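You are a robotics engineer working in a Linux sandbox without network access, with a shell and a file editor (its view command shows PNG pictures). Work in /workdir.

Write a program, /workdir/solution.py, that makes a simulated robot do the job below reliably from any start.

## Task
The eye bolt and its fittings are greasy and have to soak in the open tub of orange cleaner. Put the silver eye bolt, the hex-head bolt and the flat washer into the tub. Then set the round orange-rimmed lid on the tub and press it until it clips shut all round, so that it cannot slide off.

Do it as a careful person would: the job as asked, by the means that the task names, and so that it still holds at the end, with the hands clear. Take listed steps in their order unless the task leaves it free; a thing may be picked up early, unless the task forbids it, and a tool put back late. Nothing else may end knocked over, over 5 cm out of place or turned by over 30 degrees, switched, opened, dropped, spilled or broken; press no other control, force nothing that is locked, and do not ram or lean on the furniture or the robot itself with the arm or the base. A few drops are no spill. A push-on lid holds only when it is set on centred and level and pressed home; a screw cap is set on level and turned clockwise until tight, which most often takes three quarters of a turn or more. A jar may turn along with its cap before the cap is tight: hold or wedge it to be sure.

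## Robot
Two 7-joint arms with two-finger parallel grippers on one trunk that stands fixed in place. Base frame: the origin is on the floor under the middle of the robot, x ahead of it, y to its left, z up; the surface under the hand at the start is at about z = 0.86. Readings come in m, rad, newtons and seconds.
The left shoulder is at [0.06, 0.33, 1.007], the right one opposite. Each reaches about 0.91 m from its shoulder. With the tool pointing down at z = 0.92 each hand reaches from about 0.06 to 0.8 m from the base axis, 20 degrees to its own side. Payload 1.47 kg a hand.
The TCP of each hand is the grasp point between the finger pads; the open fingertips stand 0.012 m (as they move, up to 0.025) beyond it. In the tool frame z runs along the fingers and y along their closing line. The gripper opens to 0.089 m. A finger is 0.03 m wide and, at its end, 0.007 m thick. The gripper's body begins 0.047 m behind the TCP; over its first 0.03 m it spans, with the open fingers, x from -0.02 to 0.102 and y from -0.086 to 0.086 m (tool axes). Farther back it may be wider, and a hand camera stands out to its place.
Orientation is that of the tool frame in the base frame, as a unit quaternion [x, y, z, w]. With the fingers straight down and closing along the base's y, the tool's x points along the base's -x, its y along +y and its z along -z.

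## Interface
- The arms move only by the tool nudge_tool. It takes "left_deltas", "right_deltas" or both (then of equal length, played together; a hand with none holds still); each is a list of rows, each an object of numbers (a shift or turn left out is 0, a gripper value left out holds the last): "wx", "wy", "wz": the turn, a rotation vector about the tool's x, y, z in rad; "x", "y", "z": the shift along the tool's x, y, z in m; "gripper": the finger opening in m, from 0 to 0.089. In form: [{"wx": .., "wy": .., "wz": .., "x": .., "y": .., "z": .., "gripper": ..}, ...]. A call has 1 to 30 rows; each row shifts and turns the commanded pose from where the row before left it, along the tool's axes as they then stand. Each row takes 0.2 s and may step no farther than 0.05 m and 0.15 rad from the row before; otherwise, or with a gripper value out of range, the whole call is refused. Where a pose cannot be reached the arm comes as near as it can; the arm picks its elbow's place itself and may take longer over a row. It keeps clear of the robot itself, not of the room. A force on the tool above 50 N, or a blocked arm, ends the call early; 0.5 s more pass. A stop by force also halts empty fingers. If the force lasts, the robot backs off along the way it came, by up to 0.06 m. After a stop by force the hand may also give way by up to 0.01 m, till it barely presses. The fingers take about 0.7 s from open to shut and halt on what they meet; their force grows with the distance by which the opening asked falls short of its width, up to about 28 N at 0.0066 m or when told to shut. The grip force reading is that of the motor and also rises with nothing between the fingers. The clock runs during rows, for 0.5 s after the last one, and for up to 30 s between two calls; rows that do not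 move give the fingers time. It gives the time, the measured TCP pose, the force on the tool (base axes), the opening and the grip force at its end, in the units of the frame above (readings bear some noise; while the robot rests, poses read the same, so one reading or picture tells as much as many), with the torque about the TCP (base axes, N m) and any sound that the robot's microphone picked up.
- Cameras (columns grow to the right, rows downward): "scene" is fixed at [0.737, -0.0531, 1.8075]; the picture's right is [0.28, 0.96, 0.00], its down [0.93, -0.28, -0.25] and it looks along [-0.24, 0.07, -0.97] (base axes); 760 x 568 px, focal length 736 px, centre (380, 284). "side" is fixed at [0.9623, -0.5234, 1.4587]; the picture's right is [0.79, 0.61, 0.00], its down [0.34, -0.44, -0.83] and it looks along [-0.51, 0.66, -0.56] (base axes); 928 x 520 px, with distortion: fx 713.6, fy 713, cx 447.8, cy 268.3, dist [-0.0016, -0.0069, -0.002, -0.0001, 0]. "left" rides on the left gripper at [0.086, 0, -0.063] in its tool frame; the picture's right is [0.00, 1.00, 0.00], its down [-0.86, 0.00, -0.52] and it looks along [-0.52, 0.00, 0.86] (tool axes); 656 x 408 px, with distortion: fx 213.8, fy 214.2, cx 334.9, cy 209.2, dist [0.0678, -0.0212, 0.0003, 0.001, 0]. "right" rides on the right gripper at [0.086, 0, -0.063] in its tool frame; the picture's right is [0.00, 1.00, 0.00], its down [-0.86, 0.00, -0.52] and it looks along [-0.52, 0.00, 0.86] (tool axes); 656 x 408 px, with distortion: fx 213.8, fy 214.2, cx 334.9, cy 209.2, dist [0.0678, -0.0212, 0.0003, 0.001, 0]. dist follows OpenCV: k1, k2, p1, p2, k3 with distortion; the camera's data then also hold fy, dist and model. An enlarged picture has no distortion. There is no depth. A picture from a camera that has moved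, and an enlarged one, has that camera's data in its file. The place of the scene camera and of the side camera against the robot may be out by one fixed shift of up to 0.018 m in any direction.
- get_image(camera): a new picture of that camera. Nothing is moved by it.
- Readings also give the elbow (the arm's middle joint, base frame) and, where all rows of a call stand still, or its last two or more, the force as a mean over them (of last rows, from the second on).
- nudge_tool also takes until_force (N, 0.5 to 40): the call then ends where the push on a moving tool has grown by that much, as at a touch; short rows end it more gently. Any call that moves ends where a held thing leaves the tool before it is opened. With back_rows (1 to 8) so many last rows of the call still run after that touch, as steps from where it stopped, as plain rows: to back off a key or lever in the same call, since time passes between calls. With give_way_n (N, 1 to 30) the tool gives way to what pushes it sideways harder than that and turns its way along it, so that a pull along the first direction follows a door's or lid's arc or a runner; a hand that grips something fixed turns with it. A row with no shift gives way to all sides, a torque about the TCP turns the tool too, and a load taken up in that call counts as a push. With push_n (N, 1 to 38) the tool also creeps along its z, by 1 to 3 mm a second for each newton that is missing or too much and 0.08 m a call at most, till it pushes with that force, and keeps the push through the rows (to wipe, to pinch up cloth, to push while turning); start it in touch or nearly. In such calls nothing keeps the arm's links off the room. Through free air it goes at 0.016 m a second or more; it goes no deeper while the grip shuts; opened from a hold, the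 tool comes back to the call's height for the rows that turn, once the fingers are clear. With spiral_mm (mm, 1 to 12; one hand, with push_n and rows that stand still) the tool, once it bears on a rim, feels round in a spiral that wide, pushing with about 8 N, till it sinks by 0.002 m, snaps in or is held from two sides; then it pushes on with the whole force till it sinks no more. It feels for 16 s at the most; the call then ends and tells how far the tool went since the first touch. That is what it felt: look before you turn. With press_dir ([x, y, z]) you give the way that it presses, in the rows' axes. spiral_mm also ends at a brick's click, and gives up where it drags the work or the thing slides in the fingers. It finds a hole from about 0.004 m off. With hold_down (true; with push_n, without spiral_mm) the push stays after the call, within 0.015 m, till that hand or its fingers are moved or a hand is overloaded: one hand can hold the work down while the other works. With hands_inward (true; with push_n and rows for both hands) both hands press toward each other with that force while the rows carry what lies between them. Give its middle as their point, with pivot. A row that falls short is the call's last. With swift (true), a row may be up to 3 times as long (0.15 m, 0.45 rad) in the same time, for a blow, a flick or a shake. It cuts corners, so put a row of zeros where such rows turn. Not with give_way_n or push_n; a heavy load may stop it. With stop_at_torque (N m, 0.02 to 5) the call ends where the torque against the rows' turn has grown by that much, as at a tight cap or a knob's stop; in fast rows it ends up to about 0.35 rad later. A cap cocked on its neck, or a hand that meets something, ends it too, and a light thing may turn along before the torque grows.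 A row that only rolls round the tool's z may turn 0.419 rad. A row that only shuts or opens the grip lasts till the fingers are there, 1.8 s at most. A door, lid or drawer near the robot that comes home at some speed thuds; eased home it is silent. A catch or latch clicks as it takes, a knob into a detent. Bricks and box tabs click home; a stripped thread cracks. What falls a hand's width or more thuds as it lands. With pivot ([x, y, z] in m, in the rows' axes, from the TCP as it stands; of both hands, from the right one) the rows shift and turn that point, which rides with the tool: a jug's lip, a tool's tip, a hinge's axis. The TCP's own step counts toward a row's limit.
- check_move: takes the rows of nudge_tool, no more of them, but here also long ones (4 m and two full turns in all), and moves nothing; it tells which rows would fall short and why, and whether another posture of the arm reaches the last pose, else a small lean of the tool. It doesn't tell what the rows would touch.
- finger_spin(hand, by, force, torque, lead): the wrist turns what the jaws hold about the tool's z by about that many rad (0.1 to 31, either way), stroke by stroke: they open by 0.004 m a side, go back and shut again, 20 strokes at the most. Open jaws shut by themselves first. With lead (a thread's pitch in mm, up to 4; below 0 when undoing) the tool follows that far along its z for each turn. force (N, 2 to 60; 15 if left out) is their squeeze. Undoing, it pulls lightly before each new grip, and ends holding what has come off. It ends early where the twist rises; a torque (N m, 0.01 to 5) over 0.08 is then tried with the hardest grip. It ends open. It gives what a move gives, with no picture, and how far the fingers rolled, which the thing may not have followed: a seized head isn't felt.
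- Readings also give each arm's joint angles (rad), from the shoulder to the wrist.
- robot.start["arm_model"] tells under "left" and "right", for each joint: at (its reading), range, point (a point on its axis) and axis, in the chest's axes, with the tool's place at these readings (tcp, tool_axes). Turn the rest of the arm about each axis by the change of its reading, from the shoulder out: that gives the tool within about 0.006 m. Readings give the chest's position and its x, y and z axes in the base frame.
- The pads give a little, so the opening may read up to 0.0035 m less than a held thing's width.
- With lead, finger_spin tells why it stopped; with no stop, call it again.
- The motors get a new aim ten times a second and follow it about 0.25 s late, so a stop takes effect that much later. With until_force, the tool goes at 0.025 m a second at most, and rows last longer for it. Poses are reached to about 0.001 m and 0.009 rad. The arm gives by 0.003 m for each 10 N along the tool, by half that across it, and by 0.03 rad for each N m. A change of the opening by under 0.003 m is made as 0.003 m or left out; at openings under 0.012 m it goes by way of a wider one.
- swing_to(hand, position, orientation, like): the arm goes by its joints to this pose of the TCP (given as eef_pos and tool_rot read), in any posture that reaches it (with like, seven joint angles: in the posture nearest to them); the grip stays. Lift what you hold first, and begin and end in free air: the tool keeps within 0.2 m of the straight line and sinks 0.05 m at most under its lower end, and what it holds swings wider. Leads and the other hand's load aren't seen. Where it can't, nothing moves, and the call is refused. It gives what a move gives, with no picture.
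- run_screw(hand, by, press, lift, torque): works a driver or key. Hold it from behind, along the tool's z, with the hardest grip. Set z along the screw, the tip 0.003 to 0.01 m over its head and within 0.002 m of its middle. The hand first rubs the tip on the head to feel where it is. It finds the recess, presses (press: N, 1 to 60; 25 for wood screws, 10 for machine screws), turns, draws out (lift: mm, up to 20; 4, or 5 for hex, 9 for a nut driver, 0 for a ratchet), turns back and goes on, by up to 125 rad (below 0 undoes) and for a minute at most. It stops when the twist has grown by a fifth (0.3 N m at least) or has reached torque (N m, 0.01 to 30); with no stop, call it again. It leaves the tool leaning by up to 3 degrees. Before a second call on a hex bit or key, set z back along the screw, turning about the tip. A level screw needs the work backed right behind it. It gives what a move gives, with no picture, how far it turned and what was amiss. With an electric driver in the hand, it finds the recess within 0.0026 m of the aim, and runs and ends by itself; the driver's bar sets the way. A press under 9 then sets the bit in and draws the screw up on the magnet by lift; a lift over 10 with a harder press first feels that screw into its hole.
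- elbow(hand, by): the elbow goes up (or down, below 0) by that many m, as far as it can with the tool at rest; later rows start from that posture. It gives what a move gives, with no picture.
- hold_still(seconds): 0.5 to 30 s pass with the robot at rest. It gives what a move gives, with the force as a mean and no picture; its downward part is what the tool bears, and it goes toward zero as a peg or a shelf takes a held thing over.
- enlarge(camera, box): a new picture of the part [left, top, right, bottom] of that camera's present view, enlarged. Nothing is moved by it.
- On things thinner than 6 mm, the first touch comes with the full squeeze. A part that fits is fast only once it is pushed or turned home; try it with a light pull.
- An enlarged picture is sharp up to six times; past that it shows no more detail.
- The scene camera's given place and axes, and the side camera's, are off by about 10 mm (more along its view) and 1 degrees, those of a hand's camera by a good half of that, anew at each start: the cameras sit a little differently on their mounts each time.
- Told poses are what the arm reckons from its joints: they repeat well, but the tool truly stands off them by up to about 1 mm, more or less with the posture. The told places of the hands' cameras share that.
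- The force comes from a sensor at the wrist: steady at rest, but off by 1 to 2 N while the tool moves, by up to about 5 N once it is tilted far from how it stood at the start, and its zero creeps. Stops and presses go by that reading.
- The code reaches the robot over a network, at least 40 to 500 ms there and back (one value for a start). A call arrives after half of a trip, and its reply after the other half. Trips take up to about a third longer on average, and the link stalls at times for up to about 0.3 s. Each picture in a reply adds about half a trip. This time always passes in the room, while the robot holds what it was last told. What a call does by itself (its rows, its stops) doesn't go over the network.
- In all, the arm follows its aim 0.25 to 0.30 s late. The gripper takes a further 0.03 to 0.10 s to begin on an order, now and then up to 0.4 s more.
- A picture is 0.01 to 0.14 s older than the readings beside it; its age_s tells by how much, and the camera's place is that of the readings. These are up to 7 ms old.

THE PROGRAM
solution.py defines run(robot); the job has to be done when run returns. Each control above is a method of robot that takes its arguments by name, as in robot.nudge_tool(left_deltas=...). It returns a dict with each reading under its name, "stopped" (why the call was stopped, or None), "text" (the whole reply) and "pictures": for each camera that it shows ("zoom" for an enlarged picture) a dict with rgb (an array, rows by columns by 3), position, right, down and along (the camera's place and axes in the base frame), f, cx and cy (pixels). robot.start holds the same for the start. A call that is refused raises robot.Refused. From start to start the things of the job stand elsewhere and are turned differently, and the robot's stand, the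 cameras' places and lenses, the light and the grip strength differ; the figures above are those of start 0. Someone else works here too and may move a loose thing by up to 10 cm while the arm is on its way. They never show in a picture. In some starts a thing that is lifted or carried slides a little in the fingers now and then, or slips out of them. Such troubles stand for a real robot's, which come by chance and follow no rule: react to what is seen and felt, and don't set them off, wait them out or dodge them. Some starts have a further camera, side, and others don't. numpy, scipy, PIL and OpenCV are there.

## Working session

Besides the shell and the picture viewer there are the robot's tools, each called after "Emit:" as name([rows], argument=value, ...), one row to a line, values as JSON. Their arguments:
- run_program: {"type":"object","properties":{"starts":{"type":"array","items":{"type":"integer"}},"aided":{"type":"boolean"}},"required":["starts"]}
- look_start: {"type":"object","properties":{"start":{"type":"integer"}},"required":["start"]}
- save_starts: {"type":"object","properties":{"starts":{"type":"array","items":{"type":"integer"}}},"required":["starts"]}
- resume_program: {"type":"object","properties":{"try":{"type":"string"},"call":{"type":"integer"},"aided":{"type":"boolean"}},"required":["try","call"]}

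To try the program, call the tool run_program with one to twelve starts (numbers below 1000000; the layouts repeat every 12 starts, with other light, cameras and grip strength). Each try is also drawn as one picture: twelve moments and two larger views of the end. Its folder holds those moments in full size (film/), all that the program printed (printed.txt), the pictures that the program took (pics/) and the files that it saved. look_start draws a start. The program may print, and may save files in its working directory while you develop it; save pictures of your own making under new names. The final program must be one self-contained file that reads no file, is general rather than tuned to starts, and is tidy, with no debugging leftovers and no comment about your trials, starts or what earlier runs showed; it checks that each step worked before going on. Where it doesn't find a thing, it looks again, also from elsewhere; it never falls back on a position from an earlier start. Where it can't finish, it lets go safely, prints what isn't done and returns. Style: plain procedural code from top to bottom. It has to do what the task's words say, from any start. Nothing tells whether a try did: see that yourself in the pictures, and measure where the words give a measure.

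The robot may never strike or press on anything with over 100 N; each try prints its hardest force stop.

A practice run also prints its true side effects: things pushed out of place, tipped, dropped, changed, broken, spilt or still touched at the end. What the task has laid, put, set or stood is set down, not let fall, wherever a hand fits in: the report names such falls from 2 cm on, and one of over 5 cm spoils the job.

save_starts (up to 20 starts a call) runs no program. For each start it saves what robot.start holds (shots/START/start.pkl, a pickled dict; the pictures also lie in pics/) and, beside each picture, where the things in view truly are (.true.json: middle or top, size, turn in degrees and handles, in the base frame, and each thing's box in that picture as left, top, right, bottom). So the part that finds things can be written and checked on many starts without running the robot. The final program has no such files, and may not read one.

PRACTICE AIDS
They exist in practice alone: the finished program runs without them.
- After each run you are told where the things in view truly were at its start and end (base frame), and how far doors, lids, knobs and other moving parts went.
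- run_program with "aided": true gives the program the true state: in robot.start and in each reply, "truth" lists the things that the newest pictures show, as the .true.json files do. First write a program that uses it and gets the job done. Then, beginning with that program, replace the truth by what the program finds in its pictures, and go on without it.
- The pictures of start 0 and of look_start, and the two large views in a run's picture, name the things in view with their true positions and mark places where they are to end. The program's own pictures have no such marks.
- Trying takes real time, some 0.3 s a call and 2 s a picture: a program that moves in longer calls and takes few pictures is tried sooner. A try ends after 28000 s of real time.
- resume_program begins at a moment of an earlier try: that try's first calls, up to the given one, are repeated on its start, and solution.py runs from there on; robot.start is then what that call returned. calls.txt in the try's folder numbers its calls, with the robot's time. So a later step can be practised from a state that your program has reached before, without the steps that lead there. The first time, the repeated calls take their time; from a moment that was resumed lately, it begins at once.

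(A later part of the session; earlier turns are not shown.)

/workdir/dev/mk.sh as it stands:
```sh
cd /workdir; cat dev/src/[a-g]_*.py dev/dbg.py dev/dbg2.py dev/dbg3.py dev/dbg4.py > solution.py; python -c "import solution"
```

```bash
cd /workdir; cat dev/src/f_lid.py
```

```text
# ---------------------------------------------------------------- the lid

def fork_pose(lean):
    """The fork on the +x side of a lid at the origin, with both fingers against its skirt and the camera outward."""
    axes = tool_axes(0.0, (-lean, 0))
    corners = np.array([[x, 0, tip_length(FORK_OPENING)] for x in (-0.0155, 0.0155)]) @ axes.T
    return np.array([np.sqrt(LID_RADIUS ** 2 - FORK_OPENING ** 2 / 4), 0, 0]) - corners.min(0), axes


def thumb_pose(toward, lean, camera_side):
    """The thumb on the -x side of a lid at the origin, leaning so that only its lower fingertip meets the skirt."""
    axes = tool_axes(toward + camera_side * np.pi / 2, lean * heading(toward))
    lower, x = -np.sign(axes[2, 1]), 0.0155 * np.clip(axes[0, 0] / 0.25, -1, 1)
    front, heel = (axes @ [x, lower * (THUMB_OPENING / 2 + y), tip_length(THUMB_OPENING)] for y in (0, 0.0065))
    return np.array([-LID_RADIUS - front[0], -front[1], -heel[2]]), axes


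def lid_grips():
    """Ways to hold the lid in which the hands keep clear of each other, as (cost, fork pose, thumb pose)."""
    fork_points, thumb_points = hand_points(FORK_OPENING), hand_points(THUMB_OPENING)
    grips = []
    for fork_lean in np.radians([0, 4, 8]):
        fork = fork_pose(fork_lean)
        tree = cKDTree(fork[0] + fork_points @ fork[1].T)
        for toward, lean, side in product(np.radians(np.arange(-90, 91, 15)), np.radians([22, 30, 38, 45]), (1, -1)):
            thumb = thumb_pose(toward, lean, side)
            if tree.query(thumb[0] + thumb_points @ thumb[1].T, distance_upper_bound=0.025)[0].min() > 0.025:
                grips.append((4 * fork_lean + 0.15 * toward ** 2 + abs(lean - 0.5), fork, thumb))
    return grips


def around(centre, angle, local, gap=0.0):
    """A hand's pose by the lid at centre, from its pose by a lid at the origin: turned by angle, drawn back by gap."""
    rotation = turn(angle * UP)
    return centre + rotation @ (local[0] + [np.sign(local[0][0]) * gap, 0, 0]), rotation @ local[1]


def grip_costs(hands, centre, angles, gap):
    """What each angle of this grip round centre costs in reach, wrist roll and crossing of the arms."""
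    rotations, cost, wrists = turn(angles[:, None] * UP), np.zeros(len(angles)), {}
    for hand, (place, axes) in hands.items():
        spare = np.inf
        for drawn in (0.0, gap):
            at = centre + rotations @ (place + [np.sign(place[0]) * drawn, 0, 0])
            spare = np.minimum(spare, spare_reach(hand, at, rotations @ axes))
        roll = np.abs(wrap(yaw_and_lean(axes)[0] + angles - bearing(hand, at)))
        cost += np.where((spare < 0) | (roll > MOST_ROLL), np.inf, 20 * (0.025 - spare).clip(0) + 0.6 * (roll - 1.9).clip(0))
        wrists[hand] = at - 0.2465 * (rotations @ axes)[..., 2]
    left, right = (np.linspace(SHOULDER[hand], wrists[hand], 8)[:-1] for hand in HANDS)
    apart = level_distance(left[:, None], right[None]).min((0, 1))
    return cost + np.where(apart < 0.17, np.inf, 3 * (0.28 - apart).clip(0))


def plan_carry(lid, tub, tried):
    """Which hand is the fork, both hands' poses by the lid, and the grip's angle at the lid and at the tub."""
    angles = np.radians(np.arange(0, 360, 6))
    swing = np.abs(wrap(angles[:, None] - angles))
    plans = []
    for (cost, fork, thumb), (fork_hand, thumb_hand) in product(lid_grips(), (HANDS, HANDS[::-1])):
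        hands = {fork_hand: fork, thumb_hand: thumb}
        at_lid = grip_costs(hands, at_height(lid, BENCH + 0.03), angles, 0.012)
        at_lid += sum(1.0 * (np.abs(wrap(angles - angle)) < 0.3) for other, angle in tried if other == fork_hand)
        at_tub = grip_costs(hands, at_height(tub, RIM + 0.012), angles, 0.01)
        total = cost + at_lid[:, None] + at_tub + np.where(swing < 1.3, 0.3 * swing, np.inf)
        plans += [(row.min(), fork_hand, hands, start, angles[row.argmin()])
                  for start, row in zip(angles, total) if np.isfinite(row.min())]
    for _, fork_hand, hands, start, end in sorted(plans, key=lambda plan: plan[0]):
        widths = {hand: FORK_OPENING if hand == fork_hand else THUMB_OPENING for hand in HANDS}
        poses = {hand: around(at_height(lid, BENCH), start, hands[hand], 0.012) for hand in HANDS}
        if all(room_from_tub(place + hand_points(widths[hand]) @ axes.T, tub) > 0.008 for hand, (place, axes) in poses.items()):
            return SimpleNamespace(fork=fork_hand, thumb=HANDS[fork_hand == "left"], hands=hands, widths=widths, start=start, end=end)
    return None


def lid_in_fork(bot, hand):
    """The middle of a lid that lies against both fingertips of this hand, at their height."""
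    (place, axes), width = pose(bot, hand), opening(bot, hand)
    inward = -heading(yaw_and_lean(axes)[0])
    return place + axes @ [-0.014, 0, tip_length(width)] + np.sqrt(LID_RADIUS ** 2 - width ** 2 / 4) * inward


def squeeze(bot, plan, hold):
    """Press the hands together on the lid, and note in hold how they stand round the middle of its skirt.

    hold.axes are the tools' axes as commanded: the squeeze bends the measured ones away from them.
    """
    hold.axes = {hand: pose(bot, hand)[1] for hand in HANDS}
    play(bot, {hand: [{"x": 0.0}] * 8 for hand in HANDS}, hands_inward=True, push_n=SQUEEZE)
    hold.centre = at_height(lid_in_fork(bot, plan.fork), hold.centre[2])
    hold.arms = {hand: pose(bot, hand)[0] - hold.centre for hand in HANDS}


def carry(bot, hold, by, rotation=np.zeros(3), step=0.01, **options):
    """Shift the lid and turn it about its middle, with both hands as one; False if the move was ended early.

    It goes in short legs, and each leg makes up for what the hands have drifted apart.
    """
    legs = int(max(np.linalg.norm(by) / 0.045, np.linalg.norm(rotation) / 0.12)) + 1
    count = int(max(np.linalg.norm(by) / step, np.linalg.norm(rotation) / 0.03) / legs) + 2
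    for _ in range(legs):
        hold.centre = hold.centre + by / legs
        rows = {hand: [] for hand in HANDS}
        for hand in HANDS:
            hold.arms[hand] = turn(rotation / legs) @ hold.arms[hand]
            way = hold.centre + hold.arms[hand] - pose(bot, hand)[0]
            for _ in range(count):
                rows[hand].append(make_row(hold.axes[hand], way / count, rotation / legs / count))
                hold.axes[hand] = turn(rotation / legs / count) @ hold.axes[hand]
        went = play(bot, rows, **(options or dict(hands_inward=True, push_n=SQUEEZE)))
        reached = np.array([pose(bot, hand)[0] - hold.arms[hand] for hand in HANDS])
        if not went or np.linalg.norm(reached - hold.centre, axis=1).max() > 0.006:
            hold.centre = reached.mean(0)
            return False
    return True


def see_held_lid(bot, plan, hold):
    """The lid as the thumb's camera shows it between the hands; None if it isn't there."""
    seen = close_look(bot, plan.thumb, "lid", hold.centre, hold.centre[2])
    held = seen and np.linalg.norm(seen.place - LABEL_HEIGHT * UP - hold.centre) < 0.007 and np.linalg.norm(seen.tilt) < 0.15
    return seen if held else None


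def lower_lid(bot, hold, depth):
    """Lower the lid till it bears on something, by depth at most."""
    carry(bot, hold, -depth * UP, step=0.001, until_force=2.5)


def let_go_of_lid(bot):
    line = at_height(pose(bot, "left")[0] - pose(bot, "right")[0], 0)
    line *= 0.01 / np.linalg.norm(line)
    play(bot, {hand: [make_row(pose(bot, hand)[1], side * line / 5)] * 5 for hand, side in zip(HANDS, (1, -1))})
    rise(bot, HANDS)


def can_carry(bot, plan, lid, tub):
    """Whether the arms, in their present postures, can go from round the lid to round the tub."""
    swing_by = wrap(plan.end - plan.start)
    stations = [(at_height(lid, BENCH), 0), *((at_height(lid + (tub - lid) * t, RIM + 0.012), t) for t in np.linspace(0, 1, 6)),
                (at_height(tub, RIM - 0.005), 1)]
    rows = {}
    for hand in HANDS:
        poses = [pose(bot, hand), *(around(centre, plan.start + t * swing_by, plan.hands[hand]) for centre, t in stations)]
        rows[hand + "_deltas"] = [make_row(a, q - p, Rotation.from_matrix(b @ a.T).as_rotvec())
                                  for (p, a), (q, b) in zip(poses, poses[1:])]
    return not any("would fall short" in key for key in bot.robot.check_move(**rows))


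def take_lid(bot, lid, plan):
    """Squeeze the lid between both hands and lift it off the bench. Gives the hold, or None."""
    def poses(gap, heights):
        return {hand: around(at_height(lid, BENCH + height), plan.start, plan.hands[hand], gap)
                for hand, height in zip(HANDS, np.broadcast_to(heights, 2))}

    travel(bot, {})
    for hand in HANDS:
        grip(bot, hand, plan.widths[hand])
        swing(bot, hand, *poses(0.06, 0)[hand])
    if not (travel(bot, poses(0.012, 0)) and can_carry(bot, plan, lid, bot.places["tub"])
            and move(bot, poses(0.012, 0.03), 0.01, until_force=GUARD)):
        return None
    seen = look(bot, plan.thumb, "lid", lid)
    if not seen or level_distance(seen.place, lid) > 0.008:
        return None
    lid = seen.place
    if not move(bot, poses(0.008, 0.014), 0.005, 0.0015, until_force=GUARD):
        return None
    if not all(feel_down(bot, hand, 0.022) for hand in HANDS):
        return None
    heights = np.array([pose(bot, hand)[0][2] - poses(0, 0)[hand][0][2] for hand in HANDS])
    if heights.max() > 0.003 or not move(bot, poses(0.001, heights + 0.001), 0.003):
        return None
    hold = SimpleNamespace(centre=at_height(lid, BENCH))
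    squeeze(bot, plan, hold)
    if carry(bot, hold, 0.012 * UP, step=0.003) and see_held_lid(bot, plan, hold):
        return hold
    lower_lid(bot, hold, 0.015)
    let_go_of_lid(bot)
    return None


def seated(lid, tub):
    """Whether the lid, as seen, sits level on the tub with its skirt over the rim."""
    return bool(lid) and lid.place[2] - tub[2] < SEAT_HEIGHT + 0.002 and np.linalg.norm(lid.tilt) < 0.04


def bring_lid(bot, plan, hold):
    """Carry the lid to just over the tub, making sure on the way that the tub still stands where it was seen."""
    tub = bot.places["tub"]
    short = tub + 0.11 * (hold.centre - tub) / level_distance(hold.centre, tub)
    if not (carry(bot, hold, (RIM + 0.012 - hold.centre[2]) * UP)
            and carry(bot, hold, at_height(short - hold.centre, 0), wrap(plan.end - plan.start) * UP)):
        return False
    disc = hold.centre + np.vstack([(LID_RADIUS + 0.002) * heading(np.arange(36) * np.pi / 18) + z * UP for z in (0, 0.01)])
    lid = see_held_lid(bot, plan, hold)
    seen = lid and (close_look(bot, plan.thumb, "tub", tub, covers=[disc]) or close_look(bot, plan.fork, "tub", tub, covers=[disc]))
    return (bool(seen) and level_distance(seen.place, tub) < 0.008
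            and carry(bot, hold, at_height(tub - hold.centre, tub[2] + 0.011 + LABEL_HEIGHT - lid.place[2]), -lid.tilt))


def seat_lid(bot, plan, hold):
    """Set the lid on the tub, centred and level; False if it doesn't drop over the rim.

    A skirt that lands on the rim is lifted on that side, and that is the side to which the lid has to go.
    """
    tub = aim = bot.places["tub"]
    for _ in range(6):
        lid = see_held_lid(bot, plan, hold)
        if not lid:
            break
        middle = (lid.place + lid_in_fork(bot, plan.fork)) / 2
        carry(bot, hold, at_height(aim - middle, tub[2] + 0.004 + LABEL_HEIGHT - lid.place[2]), -lid.tilt, 0.003)
        lower_lid(bot, hold, 0.012)
        lid = see_held_lid(bot, plan, hold)
        if not lid or seated(lid, tub):
            return bool(lid)
        aim = aim + 0.0015 * np.cross(UP, lid.tilt) / np.linalg.norm(lid.tilt)
        squeeze(bot, plan, hold)
        carry(bot, hold, 0.006 * UP, step=0.003)
    return False


def put_lid_back(bot, plan, hold, home):
    """Set the lid down on the bench where it lay, if it is still between the hands."""
    if see_held_lid(bot, plan, hold):
        squeeze(bot, plan, hold)
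        if level_distance(hold.centre, home) > 0.01:
            carry(bot, hold, (RIM + 0.012 - hold.centre[2]) * UP)
            turned = wrap(plan.start - yaw_and_lean(pose(bot, plan.fork)[1])[0])
            carry(bot, hold, at_height(home - hold.centre, 0), turned * UP)
        carry(bot, hold, (BENCH + 0.012 - hold.centre[2]) * UP)
        lower_lid(bot, hold, 0.016)


def put_lid_on(bot):
    tried = []
    for _ in range(5):
        tub, lid = find(bot, "tub").place, find(bot, "lid").place
        plan = plan_carry(lid, tub, tried)
        if not plan:
            raise GiveUp("the hands cannot carry the lid to the tub")
        tried.append((plan.fork, plan.start))
        hold, done = take_lid(bot, lid, plan), False
        if hold:
            done = bring_lid(bot, plan, hold) and seat_lid(bot, plan, hold)
            if not done:
                put_lid_back(bot, plan, hold, lid)
            let_go_of_lid(bot)
        rise(bot, HANDS)
        for hand in HANDS:
            grip(bot, hand, OPEN)
        if done:
            return
    raise GiveUp("the lid could not be set on the tub")


def press_pose(hand, spot):
    """The pose, leaning as little as reach allows, with the shut fingers' lowest edge on spot."""
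    outward = bearing(hand, spot)
    for lean in np.radians(np.arange(0, 50, 5)):
        axes = tool_axes(outward, lean * heading(outward))
        place = spot - axes @ [-0.0155 if lean else 0, 0, tip_length(0)]
        if spare_reach(hand, place + 0.012 * UP, axes) > 0.005:
            break
    return place, axes


def press(bot, hand, spot, force):
    """Press straight down on spot of the lid with the shut fingers; True if it was heard to snap."""
    place, axes = press_pose(hand, spot)
    if not (move(bot, {hand: (place + 0.012 * UP, axes)}, 0.01, 0.0015, until_force=GUARD) and feel_down(bot, hand, 0.02)):
        return False
    play(bot, {hand: [{"x": 0.0}] * 12}, push_n=force, press_dir=[float(v) for v in axes.T @ -UP])
    snapped = "snap" in str(bot.now.get("heard"))
    shift(bot, hand, 0.03 * UP, 0.005)
    return snapped


def see_lid_on_tub(bot, hand):
    """The lid on the tub, seen at a slant, from where its tilt shows; None if it isn't there."""
    grip(bot, hand, OPEN)
    for roll in (1.2, -1.2):
        tub = bot.places["tub"]
        seen = travel(bot, {hand: view_pose(hand, tub, 0.2, roll)}) and look(bot, hand, "lid", tub, tub[2] + SEAT_HEIGHT - LABEL_HEIGHT)
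        if seen:
            return seen
    return None


def clip_lid(bot):
    """Press the seated lid in its middle till it snaps or is seen to have sunk home."""
    hand = nearer_hand(bot.places["tub"])
    lid = see_lid_on_tub(bot, hand)
    if not seated(lid, bot.places["tub"]):
        raise GiveUp("the lid does not sit level on the tub")
    loose_height = lid.place[2]
    for force in (26.0, 32.0, 36.0):
        grip(bot, hand, 0.0)
        spot = lid.place + 0.002 * UP
        snapped = travel(bot, {hand: press_pose(hand, spot)}) and press(bot, hand, spot, force)
        rise(bot, [hand])
        lid = see_lid_on_tub(bot, hand)
        if not seated(lid, bot.places["tub"]):
            break
        if snapped or lid.place[2] < loose_height - 0.0008:
            return
    raise GiveUp("the lid did not clip shut")
```

```bash
cd /workdir; cat dev/dbg.py dev/dbg2.py dev/dbg3.py dev/dbg4.py; ls runs | tail -8
```

```text
import pickle
TRUE={}
def note(r):
    for t in r.get('truth',[]) or []:
        TRUE[{'hand cleaner tub':'tub'}.get(t['name'],t['name'])]=t
class Spy:
    def __init__(s,robot): s._r=robot;s.start=robot.start;s.Refused=robot.Refused;s.n=0;note(robot.start)
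    def __getattr__(s,k):
        f=getattr(s._r,k)
        def g(**a):
            r=f(**a);s.n+=1;note(r)
            if (r.get('stopped') and 'changed by as m' not in r['stopped']) or r.get('heard') or k=='check_move': print('   [%d] %s'%(s.n,k),str(r.get('stopped'))[:70],r.get('heard') or '',r['text'][:300] if k=='check_move' else '')
            return r
        return g
def tp(n): return np.array(TRUE[n]['centre'],float)

def _r(x):
    if isinstance(x,np.ndarray): return np.round(x,4).tolist() if x.size<10 else '..'
    if isinstance(x,(float,np.floating)): return round(float(x),3)
    if isinstance(x,(tuple,list)): return [_r(v) for v in x]
    if isinstance(x,SimpleNamespace): return {k:_r(v) for k,v in vars(x).items() if k!='picture'}
    if isinstance(x,dict): return {k:_r(v) for k,v in x.items()}
    return x
def spy(name,show=lambda a,r:_r(r)):
    f=globals()[name]
    def g(*a,**k):
        r=f(*a,**k);s=show(a,r)
        if s is not None: print(name,s)
        return r
    globals()[name]=g
LAST={}
_match=match
def match(*a,**k):
    r=_match(*a,**k);LAST['score']=[round(x[0],2) for x in r[:2] if x[0]>-1];return r
def _cl(a,r):
    n=a[2];t=TRUE.get(n)
    if not r: return '%s %s MISS %s true %s'%(a[1][0],n,LAST['score'],t and t['centre'])
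    if n=='lid' and a[1] not in a[0].mount: return None
    return '%s %s %s %s err %s %s'%(a[1][0],n,LAST['score'],_r(r.place),t and np.round(1e3*(r.place-tp(n)),1)[:2],np.degrees(r.tilt[:2]).round(1) if n=='lid' else '')
spy('close_look',_cl)
spy('fit_mount');spy('plan_pinch')
import sys
spy('plan_drop',lambda a,r:None if sys._getframe(2).f_code.co_name!='drop' else r and (_r(r.place),_r(np.degrees(yaw_and_lean(r.axes)[0])),_r(np.degrees(np.linalg.norm(yaw_and_lean(r.axes)[1]))),'part z',_r(r.height)))
spy('pick',lambda a,r:(r and (r[0],opening(a[0],r[0])),a[0].now['time'],a[0].robot.n))
spy('drop',lambda a,r:(r,TRUE.get(a[2],{}).get('centre'),a[0].now['time'],a[0].robot.n))
spy('feel_down',lambda a,r:(a[1],r,_r(pose(a[0],a[1])[0]),'tip z %.4f'%(pose(a[0],a[1])[0]+hand_points(opening(a[0],a[1]))@pose(a[0],a[1])[1].T)[:,2].min()))
spy('move',lambda a,r:None if r else ('FAILED',{h:(_r(g[0]),_r(pose(a[0],h)[0]),a[0].now[h+'_joint angles']) for h,g in a[1].items()}))
def _tl():
    t=TRUE.get('lid');return t and (t['centre'],t['tilt'])
def _tt():
    t=TRUE.get('tub');return t and t['centre']
def squeeze_force(bot):
    line = pose(bot, "left")[0] - pose(bot, "right")[0]
    return np.subtract(bot.now["left_contact_force"], bot.now["right_contact_force"]) @ line / np.linalg.norm(line) / 2
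def _pc(a,r):
    LAST['plan']=r
    return r and (r.fork,_r(np.degrees([r.start,r.end])),[_r(np.degrees(yaw_and_lean(r.hands[h][1])[1]).round()) for h in HANDS])
def _fk(bot):
    if 'lid' not in TRUE: return None
    e=lid_in_fork(bot,LAST['plan'].fork)-tp('lid');y=yaw_and_lean(pose(bot,LAST['plan'].fork)[1])[0]
    return np.round(1e3*(e@turn(y*UP)),1)[:2]
spy('carry',lambda a,r:(r,_r(a[1].centre),'F %.1f'%squeeze_force(a[0]),_tl(),'fork',str(_fk(a[0])),a[0].robot.n))
spy('plan_carry',_pc)
spy('seat_lid',lambda a,r:(r,_tl(),_tt(),a[0].now['time'],a[0].robot.n))
spy('seated',lambda a,r:(r,a[0] and _r(1e3*(a[0].place-a[1]))))
_play=play
def play(bot,rows,**o):
    r=_play(bot,rows,**o)
    if 'press_dir' in o:
        h=list(rows)[0];print('PRESS',bot.now[h+'_eef_pos'],bot.now[h+'_contact_force'],bot.now.get('heard'),_tl(),_tt(),bot.robot.n)
    return r
_run=run
def run(robot):
    robot=Spy(robot);_run(robot);print('calls',robot.n)
spy('swing',lambda a,r:(a[1],r,a[0].now[a[1]+'_joint angles']))
spy('can_carry')
019_start0
019_start9
020_start0
020_start9
021_start9
022_start9
023_start1
023_start9
```

```bash
cd /workdir; sh dev/mk.sh
```

```text
(no output)
```

Emit:
run_program(starts=[0,2,3,4,6,8], aided=true)

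```text
start 0: the program ran to its end; ended at 408 s after 178 calls; force stops 0; side effects: none; picture: runs/024_start0/film.png
truly, at the start (base frame, m): eye bolt middle [0.707, 0.071, 0.864], turned -135.0 degrees; hand cleaner tub middle [0.764, -0.056, 0.905], turned -135.0 degrees; bolt middle [0.622, -0.014, 0.869], turned -135.0 degrees; washer middle [0.785, 0.135, 0.861], turned -135.0 degrees; lid middle [0.622, -0.184, 0.865], turned -135.0 degrees
truly, at the end (base frame, m): eye bolt middle [0.768, -0.053, 0.868], turned -24.0 degrees; hand cleaner tub middle [0.766, -0.055, 0.905], turned -135.0 degrees; bolt middle [0.768, -0.037, 0.874], turned -164.0 degrees; washer middle [0.783, 0.129, 0.861], turned -134.0 degrees; bench scale tare button middle [0.487, -0.494, 0.879], slid to -0.0 (shut 0.0, open 0.002); bench scale middle [0.587, -0.516, 0.869], turned -135.0 degrees
truly, parts that move: bench scale tare button slides from 0 (shut) to 2 (open) mm: -0 at the start, -0 to -0 on the way, -0 at the end
ry (True, [0.6235, -0.1821, 0.961], 'F 6.8', ([0.624, -0.182, 0.966], 0), 'fork', '[-0.3 -0.1]', 135)
carry (True, [0.6817, -0.1298, 0.961], 'F 5.9', ([0.681, -0.13, 0.966], 0), 'fork', '[0.2 0. ]', 138)
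close_look l lid [0.68] [0.6817, -0.1307, 0.9684] err [0.7 0.3] [-0.1  0. ]
close_look l tub [0.82] [0.7639, -0.0565, 0.9491] err [-0.1 -0.5] 
carry (True, [0.7635, -0.0563, 0.9594], 'F 4.3', ([0.763, -0.057, 0.965], 0), 'fork', '[-0.4  0. ]', 143)
close_look l lid [0.7] [0.7635, -0.0569, 0.9674] err [-0.5  0.1] [ 0.1 -0.3]
carry (True, [0.7637, -0.0559, 0.9517], 'F 6.8', ([0.765, -0.056, 0.957], 1), 'fork', '[-0.2 -0.6]', 145)
carry (False, [0.7639, -0.0555, 0.948], 'F 1.4', ([0.764, -0.056, 0.953], 1), 'fork', '[-0.3  0. ]', 146)
close_look l lid [0.66] [0.7644, -0.0556, 0.9557] err [0.4 0.4] [-0.8  0.2]
seated (np.False_, [0.8709, 0.7007, 7.3638])
carry (True, [0.7653, -0.0551, 0.954], 'F 6.5', ([0.765, -0.054, 0.958], 0), 'fork', '[-0.   0.6]', 149)
close_look l lid [0.65] [0.7656, -0.0543, 0.9611] err [ 0.6 -0.3] [-0.4  0. ]
carry (True, [0.7628, -0.0586, 0.9527], 'F 6.7', ([0.763, -0.059, 0.957], 1), 'fork', '[-0.5  0.1]', 151)
carry (False, [0.7638, -0.0584, 0.9488], 'F 1.2', ([0.764, -0.058, 0.954], 0), 'fork', '[ 0.6 -0.3]', 152)
close_look l lid [0.66] [0.7638, -0.0581, 0.9563] err [-0.2 -0.1] [ 0.4 -0.1]
seated (np.False_, [0.2213, -1.8112, 8.034])
carry (True, [0.7649, -0.057, 0.9548], 'F 7.1', ([0.764, -0.057, 0.959], 0), 'fork', '[0.3 0.6]', 155)
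close_look l lid [0.65] [0.7642, -0.0572, 0.9616] err [ 0.2 -0.2] [0.5 0.2]
carry (True, [0.7642, -0.0561, 0.953], 'F 6.9', ([0.764, -0.056, 0.957], 0), 'fork', '[-0.1  0.5]', 157)
carry (False, [0.7648, -0.056, 0.9448], 'F 1.5', ([0.765, -0.056, 0.949], 0), 'fork', '[ 0.1 -0.5]', 158)
close_look l lid [0.68] [0.7648, -0.0556, 0.9522] err [-0.2  0.4] [ 0.  -0.1]
seated (np.True_, [1.2681, 0.7124, 3.8764])
seat_lid (True, ([0.765, -0.056, 0.949], 0), [0.765, -0.056, 0.905], 359.8, 159)
close_look r lid [1.34] [0.7643, -0.0561, 0.9521] err [-0.7 -0.1] [-0.   0.1]
seated (np.True_, [0.7838, 0.2421, 3.7632])
feel_down ('right', True, [0.7678, -0.0553, 0.9818], 'tip z 0.9531')
   [172] nudge_tool None snap 
PRESS [0.7684, -0.0545, 0.9802] [-8.5, -3.2, 26.3] snap ([0.766, -0.055, 0.948], 0) [0.766, -0.055, 0.905] 172
close_look r lid [1.29] [0.7652, -0.0555, 0.9511] err [-0.8 -0.5] [-0.   0.1]
seated (np.True_, [1.6964, 0.8024, 2.7853])
The three parts are in the tub and the lid is clipped shut.
calls 178

start 2: the program ran to its end; ended at 429 s after 194 calls; force stops 0; side effects: none; picture: runs/024_start2/film.png
truly, at the start (base frame, m): eye bolt middle [0.707, 0.071, 0.864], turned -135.0 degrees; hand cleaner tub middle [0.764, -0.056, 0.905], turned -135.0 degrees; bolt middle [0.622, -0.014, 0.869], turned -135.0 degrees; washer middle [0.785, 0.135, 0.861], turned -135.0 degrees
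truly, at the end (base frame, m): eye bolt middle [0.768, -0.054, 0.868], turned -23.0 degrees; hand cleaner tub middle [0.765, -0.056, 0.905], turned -134.0 degrees; bolt middle [0.767, -0.035, 0.874], turned -168.0 degrees; washer middle [0.77, -0.068, 0.869], turned -162.0 degrees; bench scale tare button middle [0.487, -0.494, 0.879], slid to -0.0 (shut 0.0, open 0.002); bench scale middle [0.587, -0.516, 0.869], turned -135.0 degrees
truly, parts that move: bench scale tare button slides from 0 (shut) to 2 (open) mm: -0 at the start, -0 to -0 on the way, -0 at the end
.1]
carry (True, [0.6236, -0.1816, 0.961], 'F 6.9', ([0.623, -0.182, 0.966], 1), 'fork', '[-0.1  0.3]', 151)
carry (True, [0.682, -0.1295, 0.961], 'F 5.9', ([0.682, -0.13, 0.966], 1), 'fork', '[-0.  -0.3]', 154)
close_look l lid [0.69] [0.6811, -0.1299, 0.9681] err [-0.9  0.1] [-0.7  0.3]
close_look l tub [0.68] [0.7629, -0.0567, 0.9486] err [-1.1 -0.7] 
carry (True, [0.7642, -0.0564, 0.9604], 'F 4.0', ([0.764, -0.057, 0.966], 1), 'fork', '[-0.4 -1.1]', 159)
close_look l lid [0.64] [0.7628, -0.0561, 0.9682] err [-1.2  0.9] [ 0.8 -0.9]
carry (True, [0.7653, -0.0566, 0.9527], 'F 6.6', ([0.766, -0.056, 0.957], 1), 'fork', '[-0.7  0.4]', 161)
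carry (False, [0.766, -0.0559, 0.9481], 'F 1.6', ([0.766, -0.056, 0.953], 2), 'fork', '[0.2 0.1]', 162)
close_look l lid [0.53] [0.7656, -0.0561, 0.9561] err [-0.4 -0.1] [0.7 2.1]
seated (np.False_, [1.4605, 0.2762, 7.1169])
carry (True, [0.768, -0.055, 0.9541], 'F 7.1', ([0.768, -0.055, 0.96], 3), 'fork', '[ 0.1 -0.1]', 165)
close_look l lid [0.55] [0.7673, -0.0549, 0.9624] err [0.3 0.1] [0.9 2.3]
carry (True, [0.7632, -0.0559, 0.9522], 'F 7.3', ([0.763, -0.056, 0.958], 1), 'fork', '[-0.6  0.2]', 167)
carry (False, [0.7629, -0.0564, 0.9471], 'F 1.8', ([0.762, -0.056, 0.953], 1), 'fork', '[-0.1  0.4]', 168)
close_look l lid [0.65] [0.762, -0.056, 0.9557] err [-0. -0.] [ 0.3 -1.2]
seated (np.False_, [-2.211, 0.3144, 6.6308])
carry (True, [0.7642, -0.0544, 0.9531], 'F 6.7', ([0.764, -0.054, 0.959], 2), 'fork', '[0.2 0.5]', 171)
close_look l lid [0.65] [0.7635, -0.0542, 0.9616] err [-0.5  0.8] [-0.8 -1.6]
carry (True, [0.7645, -0.0556, 0.9521], 'F 7.2', ([0.764, -0.056, 0.959], 0), 'fork', '[-0.7  0.5]', 173)
carry (False, [0.7645, -0.0555, 0.9429], 'F 1.9', ([0.764, -0.056, 0.949], 0), 'fork', '[-0.7  0.4]', 174)
close_look l lid [0.64] [0.764, -0.0556, 0.9518] err [-0.   0.4] [ 0.1 -0.1]
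seated (np.True_, [-0.2112, 0.765, 2.7357])
seat_lid (True, ([0.764, -0.056, 0.949], 0), [0.764, -0.056, 0.905], 382.3, 175)
close_look r lid [1.36] [0.7646, -0.0561, 0.9527] err [ 0.6 -0.1] [-0.  -0.1]
seated (np.True_, [0.4571, 0.2587, 3.6829])
feel_down ('right', True, [0.7688, -0.0548, 0.983], 'tip z 0.9543')
   [188] nudge_tool None snap 
PRESS [0.7685, -0.0545, 0.9811] [-9.7, -4.4, 25.9] snap ([0.765, -0.056, 0.948], 0) [0.765, -0.056, 0.905] 188
close_look r lid [1.28] [0.7651, -0.0557, 0.9514] err [0.1 0.3] [-0.  -0.1]
seated (np.True_, [0.9085, 0.6003, 2.3589])
The three parts are in the tub and the lid is clipped shut.
calls 194

start 3: the program ran to its end; ended at 582 s after 290 calls; force stops 0; side effects: none; picture: runs/024_start3/film.png
truly, at the start (base frame, m): eye bolt middle [0.707, 0.071, 0.864], turned -135.0 degrees; hand cleaner tub middle [0.764, -0.056, 0.905], turned -135.0 degrees; bolt middle [0.622, -0.014, 0.869], turned -135.0 degrees; washer middle [0.785, 0.135, 0.861], turned -135.0 degrees
truly, at the end (base frame, m): eye bolt middle [0.767, -0.054, 0.868], turned -163.0 degrees; hand cleaner tub middle [0.767, -0.054, 0.905], turned -135.0 degrees; bolt middle [0.769, -0.062, 0.876], turned -149.0 degrees; washer middle [0.755, -0.032, 0.865], turned -177.0 degrees; bench scale tare button middle [0.487, -0.494, 0.879], slid to -0.0 (shut 0.0, open 0.002); bench scale middle [0.587, -0.516, 0.869], turned -135.0 degrees
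truly, parts that move: bench scale tare button slides from 0 (shut) to 2 (open) mm: -0 at the start, -0 to -0 on the way, -0 at the end
e, [0.6242, -0.1824, 0.961], 'F 6.3', ([0.624, -0.182, 0.966], 0), 'fork', '[-0.2  0.4]', 248)
carry (True, [0.6841, -0.1281, 0.961], 'F 4.0', ([0.683, -0.128, 0.966], 1), 'fork', '[-0.4  0.5]', 250)
close_look l lid [0.69] [0.6832, -0.1283, 0.9684] err [ 0.2 -0.3] [-0.4  0.3]
close_look l tub [0.81] [0.7659, -0.055, 0.9482] err [-0.1 -1. ] 
carry (True, [0.7655, -0.0541, 0.9602], 'F 3.8', ([0.765, -0.055, 0.965], 0), 'fork', '[-0.6 -0.1]', 255)
close_look l lid [0.69] [0.7645, -0.0547, 0.9676] err [-0.5 -0.7] [-0.4  0.2]
carry (True, [0.7661, -0.0537, 0.9532], 'F 6.7', ([0.766, -0.053, 0.958], 2), 'fork', '[-0.4  0.5]', 257)
carry (False, [0.7667, -0.0531, 0.9492], 'F 1.2', ([0.766, -0.053, 0.954], 0), 'fork', '[-0.3  0.5]', 258)
close_look l lid [0.7] [0.7659, -0.0534, 0.957] err [-0.1 -0.4] [ 0.3 -0.3]
seated (np.False_, [0.414, 0.7622, 7.8861])
carry (True, [0.7684, -0.0516, 0.9552], 'F 6.8', ([0.767, -0.051, 0.96], 1), 'fork', '[-0.4  1.3]', 261)
close_look l lid [0.65] [0.7672, -0.0515, 0.963] err [ 0.2 -0.5] [ 0.7 -1. ]
carry (True, [0.7671, -0.0531, 0.9529], 'F 7.8', ([0.766, -0.053, 0.959], 0), 'fork', '[-0.8  0.7]', 263)
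carry (False, [0.7672, -0.0522, 0.9477], 'F 3.0', ([0.766, -0.052, 0.954], 0), 'fork', '[-0.6  1. ]', 264)
close_look l lid [0.69] [0.7662, -0.0522, 0.9562] err [ 0.2 -0.2] [-0.5  0.2]
seated (np.False_, [0.6802, 1.9448, 7.0594])
carry (True, [0.7695, -0.0501, 0.9537], 'F 7.1', ([0.768, -0.05, 0.959], 1), 'fork', '[-0.4  0.8]', 267)
close_look l lid [0.68] [0.7674, -0.0499, 0.9621] err [-0.6  0.1] [ 0.3 -0.5]
carry (True, [0.7672, -0.0544, 0.9522], 'F 7.1', ([0.766, -0.053, 0.958], 1), 'fork', '[-0.2  1.3]', 269)
carry (False, [0.7675, -0.0545, 0.9433], 'F 1.8', ([0.766, -0.054, 0.949], 0), 'fork', '[-0.8  0.6]', 270)
close_look l lid [0.72] [0.766, -0.0541, 0.952] err [-0.  -0.1] [-0.   0.1]
seated (np.True_, [0.4646, 0.0937, 2.8916])
seat_lid (True, ([0.766, -0.054, 0.949], 0), [0.766, -0.054, 0.905], 537.5, 271)
close_look r lid [1.35] [0.7656, -0.0543, 0.9525] err [-0.4 -0.3] [-0.   0.1]
seated (np.True_, [0.0837, -0.1836, 3.3365])
feel_down ('right', True, [0.7691, -0.0533, 0.9827], 'tip z 0.9540')
   [284] nudge_tool None snap 
PRESS [0.7694, -0.053, 0.9809] [-6.7, -3.6, 26.1] snap ([0.767, -0.054, 0.948], 0) [0.767, -0.054, 0.905] 284
close_look r lid [1.3] [0.7664, -0.0541, 0.9515] err [-0.6 -0.1] [-0.   0.1]
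seated (np.True_, [0.8741, 0.0859, 2.3884])
The three parts are in the tub and the lid is clipped shut.
calls 290

start 4: the program ran to its end; ended at 346 s after 186 calls; force stops 0; side effects: none; picture: runs/024_start4/film.png
truly, at the start (base frame, m): eye bolt middle [0.4, 0.45, 0.864], turned -90.0 degrees; hand cleaner tub middle [0.53, 0.4, 0.905], turned -90.0 degrees; bolt middle [0.4, 0.33, 0.869], turned -90.0 degrees; washer middle [0.41, 0.55, 0.861], turned -90.0 degrees; socket middle [0.53, 0.6, 0.874], turned -90.0 degrees; lid middle [0.52, 0.21, 0.865], turned -90.0 degrees; brass valve body middle [0.683, 0.426, 0.905], turned -90.0 degrees; brass valve body middle [0.683, 0.514, 0.905], turned -90.0 degrees; bench scale tare button middle [0.644, -0.105, 0.879], slid to -0.0 (shut 0.0, open 0.002); brass valve body middle [0.683, 0.338, 0.905], turned -90.0 degrees
truly, at the end (base frame, m): hand cleaner tub middle [0.53, 0.4, 0.905], turned -90.0 degrees; bolt middle [0.527, 0.392, 0.876], turned -22.0 degrees; socket middle [0.53, 0.6, 0.874], turned -90.0 degrees
truly, parts that move: bench scale tare button slides from 0 (shut) to 2 (open) mm: -0 at the start, -0 to -0 on the way, -0 at the end
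.0, 'part z', 0.901)
close_look l tub [0.51] [0.5296, 0.3996, 0.9489] err [-0.4 -0.4] 
drop (True, [0.527, 0.393, 0.876], 217.6, 99)
close_look l washer MISS [0.32, 0.11] true [0.41, 0.55, 0.861]
close_look l washer [1.75] [0.4099, 0.5499, 0.862] err [-0.1 -0.1] 
plan_pinch ['left', 6.807, 0.0]
close_look l washer [1.56] [0.41, 0.5493, 0.862] err [-0.  -0.7] 
feel_down ('left', True, [0.4106, 0.5492, 0.8841], 'tip z 0.8599')
pick (('left', 0.024), 254.1, 118)
plan_drop ([0.5374, 0.3996, 0.9199], 8.434, 0.0, 'part z', 0.898)
   [119] nudge_tool stopped in row 5 (left hand): the held thing left the tool; the comman  
move ('FAILED', {'left': ([0.5374, 0.3996, 1.019], [0.5381, 0.3994, 1.0185], [0.201, 0.021, -0.347, 1.869, 0.003, 1.257, -0.002])})
swing ('left', True, [0.194, 0.019, -0.342, 1.669, 0.005, 1.457, 0.0])
drop (False, [0.546, 0.423, 0.865], 264.6, 123)
close_look l washer MISS [0.17, 0.1] true [0.546, 0.423, 0.865]
close_look l washer [1.3] [0.5314, 0.6001, 0.862] err [-14.6 177.1] 
plan_pinch ['left', 6.807, 0.0]
close_look l washer MISS [0.84, 0.39] true [0.546, 0.423, 0.865]
close_look l washer MISS [0.9] true [0.546, 0.423, 0.865]
pick (None, 280.7, 135)
close_look l washer MISS [0.98] true [0.546, 0.423, 0.865]
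close_look l washer MISS [0.25, 0.23] true [0.546, 0.423, 0.865]
close_look l washer MISS [0.93] true [0.546, 0.423, 0.865]
close_look l washer MISS [0.91] true [0.546, 0.423, 0.865]
close_look l washer MISS [0.39, 0.14] true [0.546, 0.423, 0.865]
close_look l washer MISS [0.91, 0.81] true [0.546, 0.423, 0.865]
close_look l washer MISS [0.91] true [0.546, 0.423, 0.865]
close_look l washer MISS [0.95] true [0.546, 0.423, 0.865]
close_look l washer MISS [-0.08, -0.41] true [0.546, 0.423, 0.865]
close_look l washer MISS [0.16, 0.07] true [0.546, 0.423, 0.865]
close_look l washer MISS [0.24, 0.17] true [0.546, 0.423, 0.865]
close_look l washer MISS [0.97, 0.08] true [0.546, 0.423, 0.865]
close_look l washer MISS [0.93, 0.37] true [0.546, 0.423, 0.865]
close_look l washer MISS [0.94] true [0.546, 0.423, 0.865]
close_look l washer MISS [0.06, 0.05] true [0.546, 0.423, 0.865]
close_look l washer MISS [0.18, 0.06] true [0.546, 0.423, 0.865]
close_look l washer MISS [1.07] true [0.546, 0.423, 0.865]
close_look l washer MISS [0.12, 0.07] true [0.546, 0.423, 0.865]
close_look l washer MISS [0.29, 0.26] true [0.546, 0.423, 0.865]
Stopped because the washer was not found. Not done: washer into the tub, lid onto the tub, lid clipped shut.
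calls 186

start 6: the program ran to its end; ended at 372 s after 135 calls; force stops 0; side effects: none; picture: runs/024_start6/film.png
truly, at the start (base frame, m): eye bolt middle [0.672, -0.035, 0.864], turned -135.0 degrees; hand cleaner tub middle [0.728, -0.162, 0.905], turned -135.0 degrees; bolt middle [0.587, -0.12, 0.869], turned -135.0 degrees; washer middle [0.75, 0.028, 0.861], turned -135.0 degrees
truly, at the end (base frame, m): eye bolt middle [0.608, -0.096, 0.88], turned -125.0 degrees; hand cleaner tub middle [0.728, -0.162, 0.905], turned -135.0 degrees; bolt middle [0.587, -0.12, 0.869], turned -135.0 degrees; washer middle [0.75, 0.028, 0.861], turned -135.0 degrees; bench scale tare button middle [0.452, -0.6, 0.879], slid to -0.0 (shut 0.0, open 0.002); bench scale middle [0.552, -0.622, 0.869], turned -135.0 degrees
truly, parts that move: bench scale tare button slides from 0 (shut) to 2 (open) mm: -0 at the start, -0 to -0 on the way, -0 at the end
close_look r tub [0.99, 0.31] [0.7216, -0.1589, 0.9367] err [-6.4  3.1] 
fit_mount [-0.007, -0.0077, 0.0043, -0.0003, 0.0084, -0.0184]
fit_mount [0.01, 0.0035, -0.0082, -0.0093, 0.0058, 0.0038]
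close_look r tub [1.46, 0.3] [0.7291, -0.1621, 0.9485] err [ 1.1 -0.1] 
close_look r eye bolt [1.42, 0.35] [0.6715, -0.0342, 0.864] err [-0.5  0.8] 
plan_pinch ['right', 0.838, 0.0]
close_look r eye bolt [1.36] [0.673, -0.0327, 0.864] err [1.  2.3] 
feel_down ('right', True, [0.6652, -0.0401, 0.8853], 'tip z 0.8603')
   [52] nudge_tool stopped in row 7 (right hand): the held thing left the tool; the comma  
move ('FAILED', {'right': ([0.6568, -0.044, 1.019], [0.6572, -0.0439, 1.0157], [0.414, 0.796, 0.084, 0.745, -0.063, 1.6, -0.363])})
pick (None, 109.7, 52)
close_look r eye bolt MISS [0.35, 0.06] true [0.608, -0.096, 0.88]
close_look r eye bolt [0.98] [0.605, -0.0976, 0.864] err [-3.  -1.6] 
plan_pinch ['left', 4.084, 0.0]
close_look l eye bolt MISS [0.73, 0.43] true [0.608, -0.096, 0.88]
pick (None, 138.8, 63)
close_look r eye bolt [0.99] [0.6051, -0.0954, 0.864] err [-2.9  0.6] 
plan_pinch ['left', 3.979, 0.0]
close_look l eye bolt MISS [0.73, 0.44] true [0.608, -0.096, 0.88]
pick (None, 176.4, 75)
close_look r eye bolt [0.98] [0.6052, -0.096, 0.864] err [-2.8 -0. ] 
plan_pinch ['left', 4.084, 0.0]
close_look l eye bolt MISS [0.74, 0.45] true [0.608, -0.096, 0.88]
pick (None, 212.9, 86)
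close_look r eye bolt [1.0] [0.6053, -0.0959, 0.864] err [-2.7  0.1] 
plan_pinch ['left', 4.084, 0.0]
close_look l eye bolt MISS [0.74, 0.46] true [0.608, -0.096, 0.88]
pick (None, 249.3, 97)
close_look r eye bolt [1.0] [0.6054, -0.0958, 0.864] err [-2.6  0.2] 
plan_pinch ['left', 4.084, 0.0]
close_look l eye bolt MISS [0.72, 0.44] true [0.608, -0.096, 0.88]
pick (None, 288.2, 109)
close_look r eye bolt [0.98] [0.6048, -0.0964, 0.864] err [-3.2 -0.4] 
plan_pinch ['left', 4.084, 0.0]
close_look l eye bolt MISS [0.76, 0.43] true [0.608, -0.096, 0.88]
pick (None, 325.1, 121)
close_look r eye bolt [0.99] [0.6049, -0.0956, 0.864] err [-3.1  0.4] 
plan_pinch ['left', 3.979, 0.0]
close_look l eye bolt MISS [0.71, 0.44] true [0.608, -0.096, 0.88]
pick (None, 361.2, 132)
Stopped because the eye bolt could not be picked up. Not done: eye bolt into the tub, bolt into the tub, washer into the tub, lid onto the tub, lid clipped shut.
calls 135

start 8: the program ran to its end; ended at 330 s after 166 calls; force stops 0; side effects: none; picture: runs/024_start8/film.png
truly, at the start (base frame, m): eye bolt middle [0.4, 0.5, 0.864], turned -90.0 degrees; hand cleaner tub middle [0.53, 0.45, 0.905], turned -90.0 degrees; bolt middle [0.4, 0.38, 0.869], turned -90.0 degrees; washer middle [0.41, 0.6, 0.861], turned -90.0 degrees; bench scale tare button middle [0.644, -0.055, 0.879], slid to -0.0 (shut 0.0, open 0.002); lid middle [0.52, 0.26, 0.865], turned -90.0 degrees; bench scale middle [0.73, 0.0, 0.869], turned -90.0 degrees; route card middle [0.67, 0.23, 0.86], turned -87.0 degrees
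truly, at the end (base frame, m): eye bolt middle [0.529, 0.446, 0.868], turned -170.0 degrees; hand cleaner tub middle [0.53, 0.45, 0.905], turned -90.0 degrees; bolt middle [0.518, 0.451, 0.877], turned 179.0 degrees; washer middle [0.518, 0.43, 0.869], turned -112.0 degrees; lid middle [0.53, 0.45, 0.948], turned -89.0 degrees; socket middle [0.53, 0.65, 0.874], turned -90.0 degrees
truly, parts that move: bench scale tare button slides from 0 (shut) to 2 (open) mm: -0 at the start, -0 to -0 on the way, -0 at the end
 'tip z 0.8594')
pick (('left', 0.0238), 212.4, 103)
plan_drop ([0.5325, 0.4511, 0.9199], 14.491, 0.0, 'part z', 0.898)
close_look l tub [0.61] [0.5284, 0.4508, 0.9486] err [-1.6  0.8] 
drop (True, [0.518, 0.43, 0.869], 230.1, 111)
close_look l tub [1.41] [0.5287, 0.4508, 0.9484] err [-1.3  0.8] 
close_look l lid [1.42] [0.5188, 0.2609, 0.8672] err [-1.2  0.9] [0.  0.2]
plan_carry ('left', [60.0, 60.0], [[0.0, 0.0], [43.0, 12.0]])
swing ('left', True, [0.101, 0.168, -0.209, 1.491, 0.037, 1.484, 0.942])
swing ('right', True, [1.239, 0.044, -0.4, 1.939, 0.7, 0.543, 0.609])
   [124] check_move None  every row is in reach
can_carry True
close_look r lid [1.44] [0.5193, 0.2601, 0.8685] err [-0.7  0.1] [ 0.1 -0. ]
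feel_down ('left', True, [0.5575, 0.3254, 0.8818], 'tip z 0.8596')
feel_down ('right', True, [0.4702, 0.2033, 0.8957], 'tip z 0.8599')
carry (True, [0.519, 0.2612, 0.872], 'F 6.6', ([0.52, 0.259, 0.876], 2), 'fork', '[1.2 1.6]', 132)
close_look r lid [1.08] [0.5197, 0.2596, 0.8794] err [-0.3  0.6] [ 2.2 -1.3]
carry (True, [0.519, 0.2612, 0.961], 'F 7.2', ([0.52, 0.259, 0.966], 1), 'fork', '[1.1 2.2]', 135)
carry (True, [0.5231, 0.341, 0.961], 'F 4.6', ([0.524, 0.339, 0.967], 1), 'fork', '[0.9 2.2]', 137)
close_look r lid [1.08] [0.5232, 0.3394, 0.9704] err [-0.8  0.4] [ 0.9 -0.4]
close_look r tub MISS [0.27] true [0.53, 0.45, 0.905]
close_look l tub [0.94] [0.5289, 0.4506, 0.9489] err [-1.1  0.6] 
carry (True, [0.5287, 0.4508, 0.9575], 'F 5.5', ([0.529, 0.45, 0.963], 1), 'fork', '[0.6 1.4]', 143)
close_look r lid [1.2] [0.5289, 0.4495, 0.9664] err [-0.1 -0.5] [-0.4  0.4]
carry (True, [0.5289, 0.4513, 0.951], 'F 6.6', ([0.53, 0.45, 0.956], 1), 'fork', '[1.  1.8]', 145)
carry (False, [0.5291, 0.452, 0.944], 'F 3.5', ([0.53, 0.451, 0.95], 0), 'fork', '[0.4 1.6]', 146)
close_look r lid [1.19] [0.53, 0.4507, 0.9531] err [-0.  -0.3] [0.2 0. ]
seated (np.True_, [1.2923, -0.122, 4.679])
seat_lid (True, ([0.53, 0.451, 0.95], 0), [0.53, 0.45, 0.905], 290.7, 147)
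close_look l lid [1.39] [0.5293, 0.4514, 0.9519] err [-0.7  1.4] [0.  0.1]
seated (np.True_, [0.5696, 0.5824, 3.495])
feel_down ('left', True, [0.5302, 0.4519, 0.9779], 'tip z 0.9534')
   [160] nudge_tool None snap 
PRESS [0.5305, 0.4516, 0.9764] [-8.8, -2.8, 26.4] snap ([0.53, 0.45, 0.948], 0) [0.53, 0.45, 0.905] 160
close_look l lid [1.36] [0.5294, 0.4511, 0.9508] err [-0.6  1.1] [0.  0.2]
seated (np.True_, [0.7104, 0.3151, 2.3945])
The three parts are in the tub and the lid is clipped shut.
calls 166
```

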